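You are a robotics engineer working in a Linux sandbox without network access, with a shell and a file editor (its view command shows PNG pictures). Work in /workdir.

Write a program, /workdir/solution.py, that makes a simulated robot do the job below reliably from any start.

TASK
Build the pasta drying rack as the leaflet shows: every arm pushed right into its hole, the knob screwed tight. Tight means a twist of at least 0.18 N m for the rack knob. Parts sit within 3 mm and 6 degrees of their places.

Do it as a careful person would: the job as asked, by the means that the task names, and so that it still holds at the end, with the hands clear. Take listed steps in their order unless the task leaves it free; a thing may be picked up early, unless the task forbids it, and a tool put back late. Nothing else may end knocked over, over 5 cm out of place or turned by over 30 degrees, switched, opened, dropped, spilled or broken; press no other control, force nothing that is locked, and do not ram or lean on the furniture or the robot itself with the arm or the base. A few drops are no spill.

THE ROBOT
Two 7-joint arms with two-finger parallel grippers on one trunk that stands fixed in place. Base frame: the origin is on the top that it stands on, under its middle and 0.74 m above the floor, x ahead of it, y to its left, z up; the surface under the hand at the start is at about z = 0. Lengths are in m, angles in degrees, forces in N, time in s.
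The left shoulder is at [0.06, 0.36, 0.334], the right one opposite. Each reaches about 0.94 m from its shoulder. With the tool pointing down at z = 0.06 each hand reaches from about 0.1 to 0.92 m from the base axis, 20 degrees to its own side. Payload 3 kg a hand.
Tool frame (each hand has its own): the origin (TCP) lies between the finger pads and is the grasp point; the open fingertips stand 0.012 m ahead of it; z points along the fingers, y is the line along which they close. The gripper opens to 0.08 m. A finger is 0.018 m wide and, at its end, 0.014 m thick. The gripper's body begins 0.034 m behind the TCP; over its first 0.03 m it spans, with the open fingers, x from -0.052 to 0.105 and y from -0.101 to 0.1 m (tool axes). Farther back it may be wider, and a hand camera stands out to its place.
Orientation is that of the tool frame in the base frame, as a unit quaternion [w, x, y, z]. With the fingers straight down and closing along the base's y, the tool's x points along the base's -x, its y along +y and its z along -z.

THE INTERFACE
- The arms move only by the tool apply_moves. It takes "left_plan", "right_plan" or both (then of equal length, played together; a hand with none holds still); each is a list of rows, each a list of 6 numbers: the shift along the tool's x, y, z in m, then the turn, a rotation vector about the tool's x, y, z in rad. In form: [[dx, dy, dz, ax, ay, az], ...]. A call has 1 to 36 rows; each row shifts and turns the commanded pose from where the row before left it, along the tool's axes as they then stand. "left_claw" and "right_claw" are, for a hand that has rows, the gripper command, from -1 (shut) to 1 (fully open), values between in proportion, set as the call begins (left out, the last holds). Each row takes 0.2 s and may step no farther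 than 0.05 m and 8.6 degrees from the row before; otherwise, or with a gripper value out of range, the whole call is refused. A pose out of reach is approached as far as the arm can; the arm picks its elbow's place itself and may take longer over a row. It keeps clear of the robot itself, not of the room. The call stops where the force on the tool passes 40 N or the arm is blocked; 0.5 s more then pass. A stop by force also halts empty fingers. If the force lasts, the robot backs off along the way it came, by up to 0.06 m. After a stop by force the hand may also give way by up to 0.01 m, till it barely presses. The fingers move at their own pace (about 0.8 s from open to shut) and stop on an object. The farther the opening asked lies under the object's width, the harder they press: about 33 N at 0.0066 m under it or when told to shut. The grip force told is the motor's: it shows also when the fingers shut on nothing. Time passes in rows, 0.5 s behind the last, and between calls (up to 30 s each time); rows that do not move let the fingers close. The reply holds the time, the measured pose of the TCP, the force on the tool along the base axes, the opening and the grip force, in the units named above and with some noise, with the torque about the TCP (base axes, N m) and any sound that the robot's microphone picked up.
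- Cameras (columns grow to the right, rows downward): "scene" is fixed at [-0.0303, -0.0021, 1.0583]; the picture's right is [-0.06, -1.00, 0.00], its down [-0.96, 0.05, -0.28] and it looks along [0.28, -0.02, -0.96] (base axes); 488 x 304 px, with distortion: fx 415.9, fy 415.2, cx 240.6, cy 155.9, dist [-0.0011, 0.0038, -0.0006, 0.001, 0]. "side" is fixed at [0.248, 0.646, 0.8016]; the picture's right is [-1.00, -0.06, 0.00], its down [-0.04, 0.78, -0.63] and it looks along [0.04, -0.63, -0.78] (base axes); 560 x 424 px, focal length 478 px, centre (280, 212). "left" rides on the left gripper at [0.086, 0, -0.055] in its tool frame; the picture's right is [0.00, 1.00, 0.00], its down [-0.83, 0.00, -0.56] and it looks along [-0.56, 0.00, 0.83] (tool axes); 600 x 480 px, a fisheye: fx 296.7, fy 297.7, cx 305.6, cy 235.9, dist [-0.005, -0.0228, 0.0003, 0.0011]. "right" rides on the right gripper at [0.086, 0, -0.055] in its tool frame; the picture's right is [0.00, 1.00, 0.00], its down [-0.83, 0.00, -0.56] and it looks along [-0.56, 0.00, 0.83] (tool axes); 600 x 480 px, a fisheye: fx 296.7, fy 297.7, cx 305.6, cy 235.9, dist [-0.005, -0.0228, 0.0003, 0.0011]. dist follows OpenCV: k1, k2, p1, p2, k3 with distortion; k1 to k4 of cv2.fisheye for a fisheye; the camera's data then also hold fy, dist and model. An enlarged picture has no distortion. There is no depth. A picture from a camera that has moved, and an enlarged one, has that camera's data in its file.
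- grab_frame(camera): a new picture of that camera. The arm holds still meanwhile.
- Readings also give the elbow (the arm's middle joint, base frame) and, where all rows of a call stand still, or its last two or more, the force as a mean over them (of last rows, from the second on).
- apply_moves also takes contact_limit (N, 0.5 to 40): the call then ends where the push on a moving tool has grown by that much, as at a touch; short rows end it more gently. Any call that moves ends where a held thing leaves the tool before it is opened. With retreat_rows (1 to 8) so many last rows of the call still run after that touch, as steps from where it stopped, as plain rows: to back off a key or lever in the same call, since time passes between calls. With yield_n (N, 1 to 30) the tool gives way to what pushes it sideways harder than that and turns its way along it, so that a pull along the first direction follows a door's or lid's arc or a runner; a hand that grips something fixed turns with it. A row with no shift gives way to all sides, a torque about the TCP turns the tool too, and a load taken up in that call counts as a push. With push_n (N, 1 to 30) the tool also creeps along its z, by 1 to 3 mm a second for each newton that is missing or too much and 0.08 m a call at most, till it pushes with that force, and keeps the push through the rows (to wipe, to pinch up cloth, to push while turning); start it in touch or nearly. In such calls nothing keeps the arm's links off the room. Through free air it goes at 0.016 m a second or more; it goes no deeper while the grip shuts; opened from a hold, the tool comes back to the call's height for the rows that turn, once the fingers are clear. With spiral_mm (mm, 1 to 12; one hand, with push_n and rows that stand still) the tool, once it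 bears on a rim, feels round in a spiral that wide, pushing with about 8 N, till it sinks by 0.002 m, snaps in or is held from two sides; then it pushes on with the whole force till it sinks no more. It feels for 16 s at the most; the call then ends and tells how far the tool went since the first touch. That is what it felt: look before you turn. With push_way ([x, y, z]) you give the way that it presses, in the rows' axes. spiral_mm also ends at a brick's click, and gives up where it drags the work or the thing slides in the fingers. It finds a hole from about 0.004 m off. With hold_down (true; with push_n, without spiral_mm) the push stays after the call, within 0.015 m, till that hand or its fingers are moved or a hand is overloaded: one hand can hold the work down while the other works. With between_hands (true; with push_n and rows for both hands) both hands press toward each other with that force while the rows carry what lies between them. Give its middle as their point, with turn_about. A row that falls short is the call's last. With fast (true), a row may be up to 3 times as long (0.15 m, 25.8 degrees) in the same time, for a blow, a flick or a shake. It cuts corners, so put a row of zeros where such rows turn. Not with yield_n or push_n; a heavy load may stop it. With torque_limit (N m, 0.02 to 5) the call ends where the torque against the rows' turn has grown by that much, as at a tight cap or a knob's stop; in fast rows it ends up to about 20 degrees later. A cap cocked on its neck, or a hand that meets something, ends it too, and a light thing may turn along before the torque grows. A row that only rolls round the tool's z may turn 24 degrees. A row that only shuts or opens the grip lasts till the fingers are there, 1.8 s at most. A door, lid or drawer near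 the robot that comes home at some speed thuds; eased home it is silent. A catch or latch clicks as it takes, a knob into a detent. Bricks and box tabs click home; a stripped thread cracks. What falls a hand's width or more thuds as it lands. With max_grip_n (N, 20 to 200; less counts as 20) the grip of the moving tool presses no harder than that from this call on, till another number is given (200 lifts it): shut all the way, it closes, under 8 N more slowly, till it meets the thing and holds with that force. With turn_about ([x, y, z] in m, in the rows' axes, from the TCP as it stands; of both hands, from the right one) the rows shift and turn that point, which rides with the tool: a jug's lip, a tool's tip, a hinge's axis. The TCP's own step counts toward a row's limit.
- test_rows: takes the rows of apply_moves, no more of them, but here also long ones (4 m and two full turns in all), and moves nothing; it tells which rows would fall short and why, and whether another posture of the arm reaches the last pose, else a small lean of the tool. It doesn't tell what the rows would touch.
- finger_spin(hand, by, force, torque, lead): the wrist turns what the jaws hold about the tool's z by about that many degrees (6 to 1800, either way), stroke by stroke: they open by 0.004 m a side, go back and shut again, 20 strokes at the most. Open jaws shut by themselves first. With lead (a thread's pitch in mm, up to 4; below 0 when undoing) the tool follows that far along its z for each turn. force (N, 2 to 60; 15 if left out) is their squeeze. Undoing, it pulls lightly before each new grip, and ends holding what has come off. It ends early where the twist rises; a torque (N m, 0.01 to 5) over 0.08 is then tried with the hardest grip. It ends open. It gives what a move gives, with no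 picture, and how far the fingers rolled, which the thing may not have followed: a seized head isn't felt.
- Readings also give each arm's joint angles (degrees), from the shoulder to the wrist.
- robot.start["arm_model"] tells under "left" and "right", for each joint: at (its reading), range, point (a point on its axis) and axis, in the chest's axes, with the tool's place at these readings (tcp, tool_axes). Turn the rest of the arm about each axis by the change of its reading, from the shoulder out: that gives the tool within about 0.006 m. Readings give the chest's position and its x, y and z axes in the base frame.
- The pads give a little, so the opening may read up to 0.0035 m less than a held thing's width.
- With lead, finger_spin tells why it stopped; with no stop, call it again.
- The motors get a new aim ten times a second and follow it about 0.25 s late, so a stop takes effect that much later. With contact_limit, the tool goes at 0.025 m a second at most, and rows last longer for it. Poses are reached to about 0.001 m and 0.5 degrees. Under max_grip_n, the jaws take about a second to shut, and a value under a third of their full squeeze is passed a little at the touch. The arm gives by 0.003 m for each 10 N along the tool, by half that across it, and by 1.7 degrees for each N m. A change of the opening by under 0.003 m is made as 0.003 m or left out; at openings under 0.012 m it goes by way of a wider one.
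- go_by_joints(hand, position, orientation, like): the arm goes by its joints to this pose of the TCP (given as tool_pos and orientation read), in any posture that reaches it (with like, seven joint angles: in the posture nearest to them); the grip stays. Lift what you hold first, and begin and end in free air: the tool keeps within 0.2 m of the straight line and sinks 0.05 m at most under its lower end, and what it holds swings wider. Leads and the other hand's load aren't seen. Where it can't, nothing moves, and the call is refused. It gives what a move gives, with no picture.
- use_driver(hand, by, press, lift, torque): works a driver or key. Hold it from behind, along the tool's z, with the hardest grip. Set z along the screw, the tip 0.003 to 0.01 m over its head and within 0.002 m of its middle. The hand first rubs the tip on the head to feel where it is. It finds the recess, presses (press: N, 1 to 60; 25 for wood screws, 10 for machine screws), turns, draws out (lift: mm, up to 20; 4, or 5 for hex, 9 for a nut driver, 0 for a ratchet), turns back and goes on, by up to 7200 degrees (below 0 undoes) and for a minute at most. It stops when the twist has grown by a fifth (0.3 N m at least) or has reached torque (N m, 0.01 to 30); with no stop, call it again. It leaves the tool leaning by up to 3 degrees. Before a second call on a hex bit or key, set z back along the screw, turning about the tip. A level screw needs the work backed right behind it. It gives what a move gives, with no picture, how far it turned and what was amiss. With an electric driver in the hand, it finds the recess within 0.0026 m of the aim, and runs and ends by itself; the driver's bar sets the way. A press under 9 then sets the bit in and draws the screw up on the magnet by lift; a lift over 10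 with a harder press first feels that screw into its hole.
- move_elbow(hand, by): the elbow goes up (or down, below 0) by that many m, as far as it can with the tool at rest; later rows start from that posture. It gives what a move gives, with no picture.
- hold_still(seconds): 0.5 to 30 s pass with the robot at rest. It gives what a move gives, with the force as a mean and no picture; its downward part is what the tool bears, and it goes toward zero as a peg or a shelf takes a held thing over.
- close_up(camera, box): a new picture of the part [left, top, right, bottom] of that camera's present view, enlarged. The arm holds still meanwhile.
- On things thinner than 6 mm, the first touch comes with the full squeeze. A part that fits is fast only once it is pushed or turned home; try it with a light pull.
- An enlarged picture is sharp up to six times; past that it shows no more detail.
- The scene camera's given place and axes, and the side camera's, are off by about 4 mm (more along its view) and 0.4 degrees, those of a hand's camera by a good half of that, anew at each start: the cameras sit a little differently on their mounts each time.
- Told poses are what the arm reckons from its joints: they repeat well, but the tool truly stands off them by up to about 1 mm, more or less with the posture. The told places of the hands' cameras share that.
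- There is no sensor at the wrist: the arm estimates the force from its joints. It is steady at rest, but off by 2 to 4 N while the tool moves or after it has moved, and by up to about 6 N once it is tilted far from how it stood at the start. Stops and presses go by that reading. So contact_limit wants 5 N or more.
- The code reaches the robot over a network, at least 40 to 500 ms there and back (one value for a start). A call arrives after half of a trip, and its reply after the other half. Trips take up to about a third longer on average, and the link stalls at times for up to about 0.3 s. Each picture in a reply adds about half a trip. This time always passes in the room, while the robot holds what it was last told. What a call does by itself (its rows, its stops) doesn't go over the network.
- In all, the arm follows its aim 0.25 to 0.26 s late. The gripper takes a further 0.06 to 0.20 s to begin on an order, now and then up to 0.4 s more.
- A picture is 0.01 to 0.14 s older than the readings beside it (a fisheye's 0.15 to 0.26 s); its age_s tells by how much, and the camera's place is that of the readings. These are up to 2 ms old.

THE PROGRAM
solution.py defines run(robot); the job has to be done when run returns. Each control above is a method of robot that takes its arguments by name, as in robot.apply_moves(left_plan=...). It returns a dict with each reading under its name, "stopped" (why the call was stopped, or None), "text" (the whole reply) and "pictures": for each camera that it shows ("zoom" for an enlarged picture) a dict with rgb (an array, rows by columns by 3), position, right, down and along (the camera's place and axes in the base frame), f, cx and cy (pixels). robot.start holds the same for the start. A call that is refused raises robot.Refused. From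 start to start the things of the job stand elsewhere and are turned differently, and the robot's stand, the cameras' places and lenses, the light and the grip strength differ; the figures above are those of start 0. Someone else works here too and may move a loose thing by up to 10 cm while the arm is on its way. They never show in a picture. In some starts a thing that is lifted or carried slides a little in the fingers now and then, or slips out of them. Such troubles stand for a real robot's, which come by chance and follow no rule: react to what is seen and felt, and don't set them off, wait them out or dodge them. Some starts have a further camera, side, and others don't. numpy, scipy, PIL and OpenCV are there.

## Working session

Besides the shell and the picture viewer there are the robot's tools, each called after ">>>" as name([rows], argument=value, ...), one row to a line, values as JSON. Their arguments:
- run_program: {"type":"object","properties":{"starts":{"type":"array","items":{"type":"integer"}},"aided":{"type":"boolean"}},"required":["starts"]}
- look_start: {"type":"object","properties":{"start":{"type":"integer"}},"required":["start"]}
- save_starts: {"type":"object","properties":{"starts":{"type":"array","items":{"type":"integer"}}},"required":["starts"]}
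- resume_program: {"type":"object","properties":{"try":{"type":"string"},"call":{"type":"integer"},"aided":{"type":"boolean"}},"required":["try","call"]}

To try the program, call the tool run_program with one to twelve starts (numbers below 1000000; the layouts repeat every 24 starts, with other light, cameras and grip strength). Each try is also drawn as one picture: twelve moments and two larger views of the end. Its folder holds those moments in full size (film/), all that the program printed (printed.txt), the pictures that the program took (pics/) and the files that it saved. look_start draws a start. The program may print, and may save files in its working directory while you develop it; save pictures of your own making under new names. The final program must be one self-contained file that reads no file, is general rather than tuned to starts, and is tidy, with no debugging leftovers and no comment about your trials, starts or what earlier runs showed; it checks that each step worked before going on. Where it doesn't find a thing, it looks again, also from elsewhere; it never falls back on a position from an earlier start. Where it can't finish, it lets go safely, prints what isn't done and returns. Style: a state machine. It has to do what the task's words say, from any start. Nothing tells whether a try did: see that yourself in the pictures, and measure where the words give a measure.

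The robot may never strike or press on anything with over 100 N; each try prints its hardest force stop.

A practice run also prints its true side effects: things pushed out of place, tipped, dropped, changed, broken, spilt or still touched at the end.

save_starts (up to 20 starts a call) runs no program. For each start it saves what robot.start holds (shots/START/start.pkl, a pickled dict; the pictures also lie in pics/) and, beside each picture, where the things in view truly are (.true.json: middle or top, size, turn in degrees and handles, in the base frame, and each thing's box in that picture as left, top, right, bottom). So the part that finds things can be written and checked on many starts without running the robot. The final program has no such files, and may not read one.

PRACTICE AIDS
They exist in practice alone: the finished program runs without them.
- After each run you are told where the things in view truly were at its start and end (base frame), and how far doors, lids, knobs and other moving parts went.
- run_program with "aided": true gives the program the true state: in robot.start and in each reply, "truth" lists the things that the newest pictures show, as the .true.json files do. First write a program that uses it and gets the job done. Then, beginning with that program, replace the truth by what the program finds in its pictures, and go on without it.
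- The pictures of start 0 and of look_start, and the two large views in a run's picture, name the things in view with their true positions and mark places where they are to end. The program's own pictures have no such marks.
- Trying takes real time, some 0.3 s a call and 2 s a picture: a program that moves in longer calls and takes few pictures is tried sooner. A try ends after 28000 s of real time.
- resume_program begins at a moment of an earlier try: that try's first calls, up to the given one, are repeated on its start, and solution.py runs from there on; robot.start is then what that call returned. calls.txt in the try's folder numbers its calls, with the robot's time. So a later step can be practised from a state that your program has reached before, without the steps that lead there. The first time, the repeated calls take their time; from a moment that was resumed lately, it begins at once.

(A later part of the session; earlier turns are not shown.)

```bash
cd /workdir; cat src/60_worker.py src/65_gauge.py
```

```text
# ---------------------------------------------------------------- moving

PARKED = np.radians([-22, -72, 0, 144, 0, 110, -22])
HEADROOM = Obstacles(planes=[(UP, 0.05)])


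class Worker:
    """Moves one hand at a time among the things on the bench."""

    def __init__(self, body, bench):
        self.body, self.bench = body, bench
        self.rng = np.random.default_rng(0)
        self.hand = HANDS[0]
        self.held = None  # the part in that hand, with its pose in the tool frame
        self.exits = []  # the poses that lead from a tight place back to free air
        self.reach, self.snags = None, []  # the last reach, and those that ended in a setback

    @property
    def tool(self):
        return self.body.pose(self.hand)

    @property
    def force(self):
        return self.body.force(self.hand)

    def other_arm(self, hand, parked):
        other = other_hand(hand)
        centres, radii = self.body.arms[other].spheres(PARKED if parked else self.body.joints(other), finger_spheres(0.08))
        near = slice(None) if not parked else radii > 0.03
        return Obstacles(rods=[(c, c, r + Space.SELF_MARGIN / 2) for c, r in zip(centres[0, near], radii[near])])

    def plan(self, hand, ways, solids):
        """The best of the ways for a hand; those that have failed before count as hard."""
        posture = self.body.joints(hand) if hand == self.hand else PARKED
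        snags = [snag.way.goal for snag in self.snags if snag.hand == hand]
        costs = [way.cost + 0.6 * sum(np.dot(way.goal.gap(snag), (100, 3)) < 1 for snag in snags) for way in ways]
        return ways and plan(hand, self.body.arms[hand], solids + self.other_arm(hand, True), ways, costs, self.rng, posture)

    def plan_either(self, ways, solids):
        """Plans for the hand that is at work, and for the other as well if that one is free to rest and has it hard."""
        reach = self.plan(self.hand, ways, solids)
        if self.held or (reach and reach.score > 0.5):
            return reach
        return best([reach, self.plan(other_hand(self.hand), ways, solids)])

    def shun(self):
        self.snags += filter(None, [self.reach])
        self.reach = None

    def travel(self, reach, opening=None):
        """Takes the hand to the beginning of its way, with the other arm parked."""
        if not reach:
            raise Setback("out of reach")
        self.leave()
        self.reach = reach
        self.park(other_hand(reach.hand))
        self.hand = reach.hand
        beginning = (reach.way.poses() + [reach.way.goal])[0]
        self._route(self.hand, reach.posture, beginning)
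        self.move(beginning, settle=2, opening=opening)

    def hover(self, spot):
        """Takes a camera over a spot of the table, and tells whether that could be done."""
        bench = self.bench
        standing = sum((arm.foot for arm in self.body.arms.values()), POLE + bench.rack.solids())
        near_table = bench.room.holds(spot + ring(0.08, 0, 8)[0]).any()
        reach = near_table and self.plan_either(overlooks(spot, standing, self.rng), bench.solids())
        if reach:
            self.travel(reach)
        return bool(reach)

    def leave(self, **options):
        """Goes back to free air."""
        exits, self.exits = self.exits, []
        for pose in exits:
            self.body.glide(self.hand, pose, settle=2 * (pose is exits[-1]), **options)
        self.check()

    def park(self, hand):
        if np.abs(self.body.joints(hand) - PARKED).max() > 0.2:
            self._route(hand, PARKED, self.body.arms[hand].forward(PARKED))

    def stand_back(self):
        self.leave()
        self.park(other_hand(self.hand))
        self.park(self.hand)

    def _route(self, hand, goal, pose):
        arm, here = self.body.arms[hand], self.body.joints(hand)
        riding = finger_spheres(self.body.opening(hand))
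        if self.held and hand == self.hand:
            riding = np.vstack([riding, self.held.spheres()])
        space = Space(arm, self.bench.solids() + HEADROOM + self.other_arm(hand, False), riding)
        route = next(filter(None, (space.route(here, goal, self.rng, gap) for gap in (0.02, 0.01, LEAST_GAP))), None)
        if route is None:
            raise Setback("no free path")
        for corner in route:
            count = int(np.abs((corner - here) / [1, 1, 1, 1, 1.5, 1.5, 2.6]).max()) + 1
            for q in np.linspace(here, corner, count + 1)[1:]:
                try:
                    self.check(self.body.swing(hand, q, pose if np.allclose(q, goal) else arm.forward(q)))
                except self.body.robot.Refused:
                    for step in np.linspace(here, q, 5)[1:]:
                        self.check(self.body.glide(hand, arm.forward(step)))
                here = q

    def check(self, stopped=None):
        """Raises if the held part is gone or the move was stopped."""
        if self.held and not self.grips(self.held.kind):
            name, self.held = self.held.kind.name, None
            raise Mishap(f"the {name} slipped out", self.tool.p)
        if stopped:
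            raise Mishap(stopped)

    def grips(self, kind):
        return -0.0055 < self.body.opening(self.hand) - 2 * kind.radius < 0.003

    def move(self, pose, **options):
        """Goes straight through free air."""
        for _ in range(2):
            self.check(self.body.glide(self.hand, pose, **options))
            distance, angle = self.tool.gap(pose)
            if distance < 0.003 and angle < 0.04:
                return
        raise Setback("the arm fell short")

    def aim(self, pose):
        """Goes to a pose as exactly as the arm can."""
        self.move(pose, settle=1)
        if self.tool.gap(pose)[0] > 0.0005:
            self.move(pose, settle=1)

    def feel(self, pose, limit=7):
        """Goes slowly toward a pose till it touches something, and tells how much of the way is left."""
        way = unit(pose.p - self.tool.p)
        self.body.glide(self.hand, pose, pace=0.005, contact_limit=limit)
        self.check()
        return float((pose.p - self.tool.p) @ way)

    def grope(self, way):
        """Presses lightly along the way and circles ever wider; tells whether the held part dropped in."""
        start, across = self.tool.p, axes(way, self.tool.y)
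        self.body.nudge(self.hand, [0.0025 * way])
        for radius in (0.001, 0.0015, 0.002, 0.0025):
            circle = ring(radius, 0, 12)[0] @ across.T
            self.check(self.body.nudge(self.hand, [*circle, circle[0], np.zeros(3)]))
            if (self.tool.p - start) @ way > 0.0015:
                return True
        self.body.nudge(self.hand, [-0.0025 * way])
        return False

    def work_in(self, goal):
        """Feels its way to a pose, past the rims that the held part catches on; tells whether it got there."""
        way = unit(goal.p - self.tool.p)
        for _ in range(4):
            if self.feel(goal) < 0.0025:
                return True
            if not self.grope(way):
                return False
            goal = self.tool.shifted(((goal.p - self.tool.p) @ way) * way)
        return False

    def wriggle(self, aside, ahead):
        """Steps aside and goes ahead in a narrow helix, so that a tip that grazes a rim slips past it."""
        circles = np.tile(ring(0.0006, 0, 7)[0], (2, 1)) @ axes(ahead, self.tool.y).T
        helix = circles + np.linspace(0, 1, len(circles))[:, None] * ahead
        self.check(self.body.nudge(self.hand, aside + np.array([np.zeros(3), *helix, ahead, ahead])))

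    def press(self, goal, way):
        """Goes slowly to a pose, and on along the way in tiny steps till something pushes back."""
        free = self.force
        self.move(goal.shifted(-0.001 * way), pace=0.003, settle=2)
        for _ in range(5):
            if (free - self.force) @ way > 3.5:
                break
            self.check(self.body.nudge(self.hand, [0.0007 * way] * 2))

    def take(self, part, way):
        """Goes down round a part with the grip of this way, and shuts the fingers on it."""
        kind, goal = part.kind, part.pose * way.grip.inverse()
        self.exits = [goal.shifted(way.leads[0])]
        self.move(goal.shifted(-0.035 * goal.z))
        if all(self.feel(goal) > 0.0035 for _ in range(2)):
            raise Setback(f"the hand met something at the {kind.name}", part.pose.p)
        self.body.jaws(self.hand, 0.0)
        if not self.grips(kind):
            self.body.jaws(self.hand, kind.opening)
            raise Setback(f"the fingers missed the {kind.name}", part.pose.p)
        self.held = Part(kind, self.tool.inverse() * part.pose)

    def release(self):
        self.body.jaws(self.hand, self.held.kind.opening)
        self.held = None

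    def spin(self, degrees):
        """Screws the knob on by so much, ending with open fingers; tells whether it stood the full twist."""
        self.held = None
        return "torque asked for" in (self.body.spin(self.hand, degrees) or "")

    def look(self, points=None):
        return self.body.look(self.hand, points)
# ---------------------------------------------------------------- measuring


class Gauge:
    """Measures things with the camera of the hand that is at work, and keeps what is known of the rack up to date."""

    def __init__(self, worker):
        self.worker, self.rack = worker, worker.bench.rack

    def hiding(self, leave_out=None, bare=False):
        """The rack and the held part, as they may block the view."""
        solids, held = self.rack.solids(bare, leave_out), self.worker.held
        return solids + Part(held.kind, self.worker.tool * held.pose).solids() if held else solids

    def fit(self, part, spread, others, shape=None):
        """Fits a part that is about where it is thought to be; the spread is along its own axes."""
        picture = self.worker.look(part.extent(0.004 + 2 * max(spread[:3])))
        return Fit([picture], shape or part.kind.shape, part.pose, spread, part.pose.R, others).search()

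    def grip(self):
        """Sees how the held part sits in the fingers, which leave it free only to slide and to swivel between them."""
        held, tool = self.worker.held, self.worker.tool
        kind, part = held.kind, Part(held.kind, tool * held.pose)
        picture, fits = self.worker.look(part.extent(0.008)), []
        for scale in (1, 4):
            spread = np.array([0.002 * scale, 0.0006, 0.002 * scale, 0.01, 0.05 * scale, 0.01])
            fits.append(Fit([picture], kind.rough, part.pose, spread, tool.R).search())
            if fits[-1].quality > 0.6:
                break
        fit = max(fits, key=lambda fit: fit.quality)
        if fit.quality < 0.42:
            raise Setback(f"the {kind.name} can't be made out in the fingers")
        if kind in HUBS and part.tilt < UPRIGHT:
            pose = spun(fit.pose, best_spin([fit], kind.shape))
            fit = Fit([picture], kind.shape, pose, (0.0005, 0.0005, 0.0005, 0.01, 0.01, 0.04), pose.R).refine()
        held.pose = tool.inverse() * fit.pose
        return held.pose

    def spot_stand(self, camera):
        """Where the stand is, roughly, if this camera shows it."""
        body = self.worker.body
        for _, guess in Overhead(body.look(camera), self.worker.bench.room, 0.003).guesses(ROUND_STAND, [Pose()], 2):
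            picture, built = body.look(camera, Rack(guess).extent()), Rack(guess, self.rack.height)
            fit = Fit([picture], ROUND_STAND, guess, (0.006, 0.006, 0.004, 0.003, 0.003, 0), others=built.solids(True)).search()
            if fit.quality > 0.5:
                return Pose(flat(fit.pose.p), rot(self.rack.bearing * UP))
        return None

    def fit_stand(self, shape, spread):
        """Fits the stand to a picture of the whole of it and one of its stud."""
        rack, look = self.rack, self.worker.look
        pictures = [look(rack.extent()), look(ball(rack.pose((POST_TOP - 0.008) * UP), 0.028))]
        fit = Fit(pictures, shape, rack.pose, spread, others=self.hiding(bare=True)).search()
        if fit.quality < 0.5:
            raise StandLost("the stand is not where it was")
        return fit

    def stand(self):
        """Sees where the stand is, to a fraction of a millimetre."""
        pose = self.fit_stand(STAND, (0.003, 0.003, 0.0005, 0.001, 0.001, 0)).pose
        self.rack.pose = Pose(pose.p, axes(UP, pose.x)).shifted(POST_TOP * flat(pose.z))
        return self.rack.pose

    def stand_bearing(self, fits):
        """Finds how the stand is turned, by its post while that shows and else by its top hub."""
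        rack, shape = self.rack, STAND
        if RED in STACK[:rack.height]:
            level, shape = STACK.index(RED), RED.shape
            seats = [Rack(fit.pose).seat(level) for fit in fits]
            fits = [Fit(fit.pictures, RED.rough, seat, (0.001, 0.001, 0.001, 0.02, 0.02, 0), others=self.hiding(level)).search()
                    for fit, seat in zip(fits, seats)]
        rack.bearing += wrap(square_bearing(fits, shape) - rack.bearing, np.pi / 2)
        rack.pose = spun(rack.pose, rack.bearing)

    def on_post(self, pose):
        """Where the next part of the stack is, if it is on the post at about this pose."""
        kind = STACK[self.rack.height]
        fit = self.fit(Part(kind, pose), (0.001, 0.001, 0.002, 0.02, 0.02, 0), self.hiding(), kind.rough)
        return fit.pose if fit.quality > 0.5 and abs(fit.pose.p[2] - pose.p[2]) < 0.003 else None

    def hub(self, level):
        """Sees where a hub on the post is, and with it the rack, which a push may have shifted."""
        seat = self.rack.seat(level)
        fit = self.fit(Part(STACK[level], seat), (0.002, 0.002, 0.0007, 0.02, 0.02, 0.04), self.hiding(level))
        if fit.quality < 0.45:
            raise StandLost("the rack is not where it was")
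        self.rack.pose = self.rack.pose.shifted(flat(fit.pose.p - seat.p))
        return fit.pose

    def peep(self, level, hub):
        """Sees a hub through the gap between the fingers; where too little of it shows, it is taken to have stayed."""
        fit = self.fit(Part(STACK[level], hub), (0.003, 0.003, 0.0004, 0.003, 0.003, 0.03), self.hiding(level))
        return fit.pose if fit.quality > 0.5 and fit.seen > 0.12 else hub

    def arm(self, hole):
        """Tells whether a hole has an arm in it; if so, notes that, and whether it stands proud of its seat."""
        rack, seat = self.rack, self.rack.arm(hole)
        picture = self.worker.look(Part(ARM, seat).extent(0.02))
        rack.proud.pop(hole, None)
        tip = (seat * Pose(-ARM.half * UP)).turned(-DROOP * seat.y)
        for out in (0.001, 0.009):
            fit = Fit([picture], ARM_FROM_TIP, tip.shifted(out * tip.z), (0.001, 0.001, 0.004, 0.04, 0.025, 0),
                      tip.R, self.hiding(hole)).search()
            if fit.quality > 0.5 and fit.seen > 0.5:
                play = out + fit.offset()[2]
                rack.filled.add(hole)
                if play > MOST_PLAY:
                    rack.proud[hole] = fit.pose * Pose((ARM.half - play) * UP)
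                return True
        return False

    def knob(self):
        """Where the knob is on the stud, if it is there."""
        level = STACK.index(KNOB)
        guess = self.rack.seat(level).shifted(0.003 * UP)
        fit = self.fit(Part(KNOB, guess), (0.0007, 0.0007, 0.004, 0.02, 0.02, 0), self.hiding(level))
        return fit.pose if fit.quality > 0.45 else None
```

```bash
cd /workdir; cat src/70_choose.py
```

```text
# ---------------------------------------------------------------- choosing what to do

LEANS = np.radians([0, -20, 20, -35, -50])


class Errand:
    """A part to take by this reach, the state that puts it away, and the hole that it is for, if any."""

    def __init__(self, part, reach, then, score, hole=None):
        self.part, self.reach, self.then, self.score, self.hole = part, reach, then, score, hole


def worth(option):
    return option.score if option else -2.0


def easiest(planner):
    """The score of the hand that has it easier, or of the first that has it easy."""
    left = worth(planner(HANDS[0]))
    return left if left > 0.3 else max(left, worth(planner(HANDS[1])))


def scattered(spots, merit, spacing, count):
    """The best of the spots that lie so far apart."""
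    chosen = []
    for spot in spots[np.argsort(-merit)]:
        if len(chosen) < count and all(np.linalg.norm(spot - other) > spacing for other in chosen):
            chosen.append(spot)
    return chosen


class Chooser:
    """Works out which hand does what, and what has to be moved first so that every step can be reached."""

    def __init__(self, worker):
        self.worker, self.bench = worker, worker.bench

    def insertion(self, hand, hole, grips=ARM_GRIPS, rack=None):
        rack = rack or self.bench.rack
        return self.worker.plan(hand, insertions(rack, hole, grips), self.bench.solids(rack, hole[0]))

    def threading(self, hand, grip, rack=None):
        rack = rack or self.bench.rack
        return self.worker.plan(hand, threadings(rack, grip), self.bench.solids(rack, bare=True))

    def hardest_hole(self, pose, floor=-np.inf):
        """How easy the hardest of all holes would be to fill with the stand at this pose; below the floor, any will do."""
        score, shoulders = np.inf, [self.worker.body.arms[hand].shoulder for hand in HANDS]
        outward = {hole: Rack(pose).arm(hole).p for hole in Rack(pose).holes()}
        for hole in sorted(outward, key=lambda hole: np.linalg.norm(outward[hole] - shoulders, axis=1).min()):
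            rack = Rack(pose, hole[0] + 1, set(Rack(pose).holes(hole[0] + 1)) - {hole})
            score = min(score, easiest(lambda hand: self.insertion(hand, hole, rack=rack)))
            if score < floor:
                break
        return score

    def better_site(self):
        """A pose near by for the bare stand, if there is too little room round it where it is."""
        bench, here = self.bench, self.bench.rack.pose
        score, site = self.hardest_hole(here), None
        fixed = sum((arm.foot for arm in self.worker.body.arms.values()), bench.room.solids)
        spots = bench.free_spots(BASE_RADIUS + 0.006, bench.rack.solids())
        passing = bench.clutter().distance(np.linspace(here.p, spots, 8)[1:] + BASE_HEIGHT * UP).min(0)
        spots = spots[(np.linalg.norm(spots - here.p, axis=1) > 0.02) & (passing > BASE_RADIUS + 0.002)]
        merit = 3 * np.minimum(fixed.distance(spots + 0.3 * UP), 0.26) - np.linalg.norm(spots - here.p, axis=1)
        for spot in scattered(spots, merit, 0.03, 12):
            if score > 0:
                break
            there = self.hardest_hole(Pose(spot, here.R), score + 0.15)
            if there > score + 0.15:
                score, site = there, Pose(spot, here.R)
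        return site

    def stacking(self, part, rack):
        """The errand that puts a part on the post of this rack."""
        errands = []
        for hand in HANDS:
            take = self.worker.plan(hand, round_grasps(part, LEANS[:1 if part.kind is KNOB else 3]), self.bench.solids(rack, part))
            put = take and self.threading(hand, take.way.grip, rack)
            if put:
                then = State.SCREW if part.kind is KNOB else State.THREAD
                errands.append(Errand(part, take, then, take.score + min(put.score - 0.5, 0)))
        return best(errands)

    def next_errand(self):
        """The next step of the leaflet, or a part that has to be moved first."""
        rack = self.bench.rack
        if errand := self.clearing():
            return errand
        if rack.open_holes():
            return self.arming()
        part = self.bench.loose(STACK[rack.height])[0]
        return self.stacking(part, rack) or self.shifting(part)

    def clearing(self):
        """The errand that moves a part from where it could hardly be taken when its turn comes, if there is one."""
        rack = self.bench.rack
        for level in range(rack.height, len(STACK)):
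            kind = STACK[level]
            part = self.bench.loose(kind)[STACK[rack.height:level].count(kind)]
            if part.tilt > UPRIGHT:
                return self.turning(part)
            later = 1 if part.handy else worth(self.stacking(part, rack.before(level)))
            if later < 0.25 and worth(now := self.shifting(part)) > later + 0.3:
                return now
            part.handy = later > -1
        return None

    def shifting(self, part):
        """The errand that takes a part, by whatever grip will do, to where it can be taken properly."""
        ways = arm_grasps(part, AWKWARD_ARM_GRIPS) if part.kind is ARM else round_grasps(part, LEANS)
        take = self.worker.plan_either(ways, self.bench.solids(leave_out=part))
        return take and Errand(part, take, State.SET_DOWN, take.score)

    def turning(self, part):
        """The errand that turns a fallen part by a quarter, from its head onto its side or from there onto its foot."""
        errands, solids = [], self.bench.solids(leave_out=part)
        for lean in np.radians([40, 50, 60, 70] if part.tilt < np.pi - UPRIGHT else [130, 140, 150]):
            for sign in (-1, 1):
                take = self.worker.plan_either(turning_grasps(part, sign * lean), solids)
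                put = take and self.setting_down(take.hand, Part(part.kind, take.way.grip))
                if put:
                    errands.append(Errand(part, take, State.SET_DOWN, take.score + put.score))
        return best(errands)

    def setting_down(self, hand, held):
        """The reach that puts a held part on a bare spot where it is easily taken, even beside the finished rack."""
        bench, rack, kind = self.bench, self.bench.rack.before(len(STACK) - 1), held.kind
        spots = bench.free_spots(max(kind.radius, kind.half) + 0.014)
        solids = sum((arm.foot for arm in self.worker.body.arms.values()), bench.solids(rack))
        span = np.linalg.norm(spots - flat(self.worker.body.arms[hand].shoulder), axis=1)
        merit = 3 * np.minimum(solids.distance(spots + 0.17 * UP), 0.14) - np.abs(span - 0.45) / 3
        reach = None
        for spot in spots[np.argsort(-merit)[:40:5]]:
            reach = best([reach, self.worker.plan(hand, settings(held, spot), bench.solids(rack))])
            if worth(reach) > 0.2:
                break
        return reach

    def taking(self, hand, part, grips=ARM_GRIPS, rack=None):
        return self.worker.plan(hand, arm_grasps(part, grips), self.bench.solids(rack, part))

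    def access(self, part, rack):
        """How easily a loose arm could be taken beside this rack."""
        return easiest(lambda hand: self.taking(hand, part, rack=rack))

    def arming(self):
        """The errand that gets an arm toward an open hole; those that the rack would come to overhang go first."""
        rack, arms = self.bench.rack, self.bench.loose(ARM)
        puts = {(hand, hole): self.insertion(hand, hole) for hand in HANDS for hole in rack.open_holes()}
        if not any(puts.values()):
            return None
        for part in arms:
            part.handy = part.handy or self.access(part, rack.before(len(STACK) - 1)) > 0.1
        urgent = [part for part in arms if not part.handy]
        for parts, spared in ((urgent, urgent), (arms, [])):
            if errand := self.fitting(parts, puts, spared) or next(filter(None, map(self.shifting, parts)), None):
                return errand
        return None

    def fitting(self, parts, puts, spared):
        """The errand that puts one of these arms, rather an early one, into a hole that leaves the spared ones in reach."""
        rack, found = self.bench.rack, None
        blocks = {hole: {part for part in spared if self.access(part, Rack(rack.pose, rack.height, rack.filled | {hole})) < -0.3}
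                  for hole in rack.open_holes()}
        for rank, part in enumerate(parts):
            holes = [hole for hole in blocks if blocks[hole] <= {part}]
            for hand in HANDS if holes else ():
                hole = max(holes, key=lambda hole: min(worth(puts[hand, hole]), 0.4) - worth(puts[other_hand(hand), hole]) / 3)
                put = puts[hand, hole]
                take = put and self.taking(hand, part, [(put.way.grip, 0)])
                if put and worth(take) < 0.2:
                    take = self.taking(hand, part)
                    put = take and self.insertion(hand, hole, [(take.way.grip, 0)])
                if take and put:
                    score = min(take.score, put.score) + (take.score + put.score) / 4 - 0.1 * rank
                    found = best([found, Errand(part, take, State.INSERT, score, hole)])
            if worth(found) > 0.35 - 0.1 * rank:
                break
        return found
```

```bash
cd /workdir; cat src/90_job.py
```

```text
# ---------------------------------------------------------------- the job


class State(Enum):
    SURVEY = auto()
    FIND_STAND = auto()
    CALIBRATE = auto()
    SEARCH = auto()
    MOVE_STAND = auto()
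    CHOOSE = auto()
    PICK = auto()
    SET_DOWN = auto()
    THREAD = auto()
    INSERT = auto()
    PUSH = auto()
    SCREW = auto()
    TIGHTEN = auto()
    INSPECT = auto()
    RECOVER = auto()
    FINISH = auto()
    END = auto()


class Job:
    """The state machine: each state is the method of its name, which returns the next state."""

    def __init__(self, robot):
        self.body, self.state = Body(robot), State.SURVEY
        self.bench = self.worker = self.gauge = self.chooser = self.errand = self.trouble = self.clue = None
        self.calibrated = self.sited = False
        self.inspected = True
        self.setbacks = Counter()  # by the number of parts that the rack then lacked
        self.pushes = Counter()  # by hole
        self.fallen = set()  # the kinds of part that may lie anyhow

    def run(self):
        while self.state is not State.END:
            try:
                self.state = getattr(self, self.state.name.lower())()
            except (Setback, self.body.robot.Refused) as trouble:
                self.trouble, self.state = trouble, State.RECOVER

    def survey(self):
        """Lifts both hands over the table and sees where its edges, the walls and the leaflet are."""
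        body = self.body
        for hand, side in zip(HANDS, (1, -1)):
            here = body.pose(hand)
            body.glide(hand, here.shifted(max(0, SAFE_HEIGHT - here.p[2]) * UP))
            body.glide(hand, pointing_down((0.38, 0.36 * side, 0.42), 0), settle=2)
        pictures = [body.look(hand) for hand in HANDS]
        self.bench = Bench(Room(pictures))
        for picture in pictures:
            self.bench.note_ground(picture)
        self.worker = Worker(body, self.bench)
        self.gauge, self.chooser = Gauge(self.worker), Chooser(self.worker)
        return State.FIND_STAND

    def find_stand(self):
        """Seeks the stand's base with the cameras as they are, and then from over one place after another."""
        worker, rack = self.worker, self.bench.rack
        rack.pose, self.calibrated = None, False
        overheads = (worker.hand for spot in self.bench.lookouts() if worker.hover(spot))
        for camera in chain(HANDS, ["scene"], overheads):
            rack.pose = self.gauge.spot_stand(camera)
            if rack.pose:
                return State.CHOOSE
        raise StandLost("the stand is not to be seen")

    def calibrate(self):
        """Looks at the stand from three sides with each hand, to correct its camera and to see how the post is turned."""
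        worker, rack, fits = self.worker, self.bench.rack, []
        for hand in HANDS:
            toward = bearing(rack.pose.p - self.body.arms[hand].shoulder)
            for turn in np.radians([-60, 0, 60]):
                views = stand_views(rack, toward + turn + np.radians([0, -20, 20, -40, 40]))
                worker.travel(worker.plan(hand, views, self.bench.solids()))
                fits.append(self.gauge.fit_stand(ROUND_STAND, (0.007, 0.007, 0.005, 0.005, 0.005, 0)))
            self.body.correction[hand] *= mount_error(fits[-3:])
        self.gauge.stand_bearing(fits)
        self.gauge.stand()
        self.calibrated = True
        return State.CHOOSE

    def search(self):
        """Looks over the table, from the clue outward, till no part is missing."""
        bench, clue = self.bench, self.clue
        spots, self.clue = bench.lookouts(), None
        if clue is None:
            clue = bench.rack.pose.p
        else:
            self.look_over(flat(clue))
        spot = clue
        while spots and bench.missing():
            spot = spots.pop(np.argmin([np.linalg.norm(other - clue) + np.linalg.norm(other - spot) / 2 for other in spots]))
            self.look_over(spot)
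        if bench.missing():
            self.fallen.update(bench.missing())
            raise Setback(f"no {bench.missing()[0].name} is to be found")
        return State.CHOOSE

    def look_over(self, spot):
        """Notes the parts and the bare ground round a spot."""
        worker, bench = self.worker, self.bench
        if worker.hover(spot):
            picture = worker.look(spot + ring(0.2, 0, 16)[0])
            picture.blockers += POLE + bench.rack.solids()
            bench.note_ground(picture)
            for part in find_parts(picture, bench.room, USUAL_RESTS):
                bench.note(part)
            for kind in self.fallen.intersection(bench.missing()):
                for part in find_parts(picture, bench.room, [rests for rests in ODD_RESTS if rests[0].rough is kind.rough]):
                    if part.kind is kind:
                        bench.note(part)

    def move_stand(self):
        """Lifts the bare stand by its post to a place near by, if the hands couldn't reach round it where it is."""
        worker, rack = self.worker, self.bench.rack
        site = self.chooser.better_site()
        if site:
            ways = [grasp(Part(POST, rack.pose), end_grip(POST, spin, 0)) for spin in np.arange(4) * np.pi / 2]
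            reach = worker.plan_either(ways, self.bench.solids(bare=True))
            worker.travel(reach, POST.opening)
            worker.take(Part(POST, self.gauge.stand()), reach.way)
            here, hold = worker.tool, reach.way.grip.inverse()
            self.body.glide(worker.hand, here.shifted(0.012 * UP), pace=0.004)
            self.body.glide(worker.hand, (site * hold).shifted(0.012 * UP), pace=0.008)
            self.body.glide(worker.hand, site * hold, pace=0.002, settle=2)
            worker.release()
            rack.pose = Pose(flat(worker.tool.p), site.R)
            worker.exits = [worker.tool.shifted(0.1 * UP)]
            worker.leave()
            self.gauge.stand()
        self.sited = True
        return State.CHOOSE

    def choose(self):
        """Sees to what is not known or not right yet, and then picks the next step of the leaflet."""
        bench, rack = self.bench, self.bench.rack
        for wanted, state in ((rack.pose is None, State.FIND_STAND),
                              (self.worker.held, State.SET_DOWN),
                              (not self.calibrated, State.CALIBRATE),
                              (not self.inspected, State.INSPECT),
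                              (any(self.pushes[hole] < 3 for hole in rack.proud), State.PUSH),
                              (self.clue is not None or bench.missing(), State.SEARCH),
                              (not self.sited, State.MOVE_STAND),
                              (not rack.needs(), State.FINISH if rack.tight else State.TIGHTEN)):
            if wanted:
                return state
        self.errand = self.chooser.next_errand()
        if not self.errand:
            nearest = bench.loose(ARM if rack.open_holes() else STACK[rack.height])[0]
            bench.parts.remove(nearest)
            raise Setback(f"the next {nearest.kind.name} can't be reached", nearest.pose.p)
        return State.PICK

    def pick(self):
        """Looks at the part once more from close by, takes it and lifts it."""
        worker, part, way = self.worker, self.errand.part, self.errand.reach.way
        kind, expected = part.kind, way.goal * way.grip
        worker.travel(self.errand.reach, kind.opening)
        spread = (0.004, 0.003, 0.004, 0.02, 0.03, 0) if kind is ARM else (0.003, 0.003, 0.004, 0.1, 0.1, 0)
        fit = self.gauge.fit(Part(kind, expected), spread, self.gauge.hiding(), kind.rough)
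        part.pose = fit.pose
        distance, angle = expected.gap(fit.pose)
        if fit.quality > 0.45 and (distance > 0.012 or angle > 0.2):
            return State.CHOOSE
        self.bench.parts.remove(part)
        if fit.quality <= 0.45:
            raise Setback(f"the {kind.name} is not where it was", expected.p)
        worker.take(part, way)
        worker.leave(pace=0.015)
        self.gauge.grip()
        return self.errand.then

    def set_down(self):
        """Puts the held part on a bare spot, as nearly upright as its grip allows."""
        worker, kind = self.worker, self.worker.held.kind
        reach = self.chooser.setting_down(worker.hand, worker.held)
        worker.travel(reach)
        goal = reach.way.goal
        worker.exits = reach.way.poses()
        worker.move(goal.shifted(0.018 * UP))
        worker.feel(goal.shifted(-0.012 * UP))
        part = Part(kind, worker.tool * worker.held.pose, 0.0, handy=True)
        worker.release()
        worker.leave()
        if part.tilt < 0.15:
            self.bench.note(part)
        else:
            self.clue = part.pose.p
        return State.CHOOSE

    def over_post(self):
        """Brings the held part just over the stud, and returns its way down."""
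        worker = self.worker
        worker.travel(self.chooser.threading(worker.hand, worker.held.pose))
        self.gauge.stand()
        way = min(threadings(self.bench.rack, self.gauge.grip()), key=lambda way: worker.tool.gap(way.goal)[1])
        worker.exits = way.poses()[::-1]
        worker.aim(worker.exits[0])
        return way

    def thread(self):
        """Lowers a hub or a spacer onto the post, lets it slide to its seat and sees that it is there."""
        worker, rack = self.worker, self.bench.rack
        kind, way = worker.held.kind, self.over_post()
        if not worker.work_in(way.goal):
            raise StandLost(f"the {kind.name} doesn't go onto the post")
        worker.release()
        worker.leave()
        if not self.gauge.on_post(rack.seat(rack.height)):
            raise Mishap(f"the {kind.name} is not on its seat", rack.pose.p)
        rack.height += 1
        return State.CHOOSE

    def insert(self):
        """Brings the held arm before its hole, pushes it in till the rack pushes back, and sees that it stays."""
        worker, gauge, rack, hole = self.worker, self.gauge, self.bench.rack, self.errand.hole
        reach = self.chooser.insertion(worker.hand, hole, [(worker.held.pose, 0)])
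        worker.travel(reach)
        view, above, before = reach.way.leads
        hub = gauge.hub(hole[0])
        seat = rack.arm(hole).shifted((hub.p - rack.arm(hole).p)[2] * UP)
        worker.move((seat * worker.held.pose.inverse()).shifted(above), settle=1)
        for _ in range(3):
            goal = seat * gauge.grip().inverse()
            worker.exits = [goal.shifted(before), goal.shifted(above)]
            worker.aim(goal.shifted(before))
            if self.enter(hole, hub):
                break
            worker.move(goal.shifted(before), pace=0.002)
        else:
            raise Setback("the arm doesn't find its hole")
        worker.press(goal, -seat.z)
        worker.release()
        worker.exits = [goal.shifted(0.04 * UP), goal.shifted(view)]
        worker.leave()
        gauge.hub(hole[0])
        if not gauge.arm(hole):
            raise Mishap("the arm is not in its hole", seat.p)
        return State.CHOOSE

    def enter(self, hole, hub):
        """Puts the held arm's tip into the hole, and tells whether it went in rather than pushed the rack away."""
        worker, rack, level = self.worker, self.bench.rack, hole[0]
        inward, free = -rack.arm(hole).z, worker.force
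        hub = self.gauge.peep(level, hub)
        way = rack.arm(hole, hub)((HOLE_DEPTH - ARM.half) * UP) - (worker.tool * worker.held.pose)(-ARM.half * UP)
        worker.wriggle(way - (way @ inward) * inward, (way @ inward + 0.006) * inward)
        return (free - worker.force) @ inward < 3.5 and (self.gauge.peep(level, hub).p - hub.p) @ inward < 0.0025

    def push(self):
        """Pushes an arm that stands proud of its seat home, with shut fingers on its end."""
        worker, rack = self.worker, self.bench.rack
        hole = min(rack.proud, key=self.pushes.__getitem__)
        self.pushes[hole] += 1
        self.look_at_arms([hole])
        if home := rack.proud.get(hole):
            reach = worker.plan_either(pushings(home), self.bench.solids(leave_out=hole))
            worker.travel(reach, 0.0)
            worker.exits = reach.way.poses()[::-1]
            worker.move(worker.exits[0])
            worker.press(reach.way.goal, -home.z)
            worker.move(worker.exits[0], pace=0.002)
            self.look_at_arms([hole])
        return State.CHOOSE

    def screw(self):
        """Sets the knob on the stud and gives it its first turns."""
        worker = self.worker
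        way = self.over_post()
        worker.feel(way.goal, 6)
        if abs((worker.tool * worker.held.pose).p[2] - KNOB.half - STUD_TOP) > 0.004:
            raise Setback("the knob doesn't meet the stud")
        worker.spin(720)
        self.bench.rack.height += 1
        return State.TIGHTEN

    def tighten(self):
        """Turns the knob till it is down on the hub and has stood the full twist twice."""
        worker, rack, level = self.worker, self.bench.rack, len(STACK) - 1
        reach = worker.plan_either(round_grasps(Part(KNOB, rack.seat(level)), [0]), self.bench.solids(leave_out=level))
        worker.travel(reach, KNOB.opening)
        self.gauge.hub(level - 1)
        worker.exits, stops = reach.way.poses(), 0
        for _ in range(8):
            knob = self.gauge.knob()
            if knob is None:
                rack.height -= 1
                raise Mishap("the knob is not on the stud", rack.pose.p)
            if stops >= 2 and knob.p[2] < rack.seat(level).p[2] + 0.002:
                rack.tight, self.inspected = True, False
                return State.CHOOSE
            worker.aim(Pose(knob.p + KNOB.grip_height * UP, axes(-UP, worker.tool.x)))
            stops = stops + 1 if worker.spin(1800) else 0
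        raise Setback("the knob doesn't get tight")

    def inspect(self):
        """Looks at the rack from all round, and notes what is truly on it."""
        worker, gauge, rack = self.worker, self.gauge, self.bench.rack
        if rack.height < len(STACK) - 1 and not rack.open_holes():
            worker.travel(worker.plan_either(stand_views(rack, np.arange(8) * np.pi / 4), self.bench.solids()))
            gauge.stand()
            if gauge.on_post(rack.seat(rack.height)):
                rack.height += 1
            elif perched := gauge.on_post(rack.pose * Pose((POST_TOP + STACK[rack.height].half) * UP)):
                self.bench.note(Part(STACK[rack.height], perched, handy=True))
        for number in range(4):
            self.look_at_arms([hole for hole in rack.holes(rack.height) if hole[1] == number])
        self.inspected = True
        return State.CHOOSE

    def look_at_arms(self, holes):
        """Sees from above how the arms sit in these holes; one that doesn't show is sought from either side."""
        worker, gauge, rack = self.worker, self.gauge, self.bench.rack
        for aside in (0, 0.6, -0.6):
            if holes:
                worker.travel(worker.plan_either(arm_views(rack, holes, aside), self.bench.solids()), 0.08)
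                gauge.hub(rack.holes(rack.height)[-1][0])
                holes = [hole for hole in holes if not gauge.arm(hole) and hole in rack.filled]
        rack.filled -= set(holes)

    def recover(self):
        """Gets the hand clear after a setback and decides how to go on."""
        if not self.worker:
            return State.FINISH
        worker, rack, trouble = self.worker, self.bench.rack, self.trouble
        stage = len(rack.needs())
        self.setbacks[stage] += 1
        if self.setbacks[stage] > PATIENCE:
            return State.FINISH
        worker.shun()
        worker.leave()
        if getattr(trouble, "clue", None) is not None:
            self.clue = trouble.clue
        if isinstance(trouble, Mishap) and self.errand:
            self.fallen |= set() if worker.held else {self.errand.part.kind}
            self.inspected &= bool(rack.pose) and np.linalg.norm(flat(worker.tool.p - rack.pose.p)) > 0.3
        if isinstance(trouble, StandLost):
            return State.FIND_STAND
        return self.errand.then if worker.held and self.setbacks[stage] % 2 else State.CHOOSE

    def finish(self):
        """Puts down what is still held, takes the hands clear and tells what isn't done."""
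        if self.worker:
            with suppress(Setback, self.body.robot.Refused):
                if self.worker.held:
                    self.set_down()
            with suppress(Setback, self.body.robot.Refused):
                self.worker.stand_back()
        faults = self.bench.rack.faults() if self.bench else ["nothing is built"]
        print(f"Not done: {'; '.join(faults)} ({self.trouble})." if faults else "The rack is built.")
        return State.END


def run(robot):
    Job(robot).run()
```

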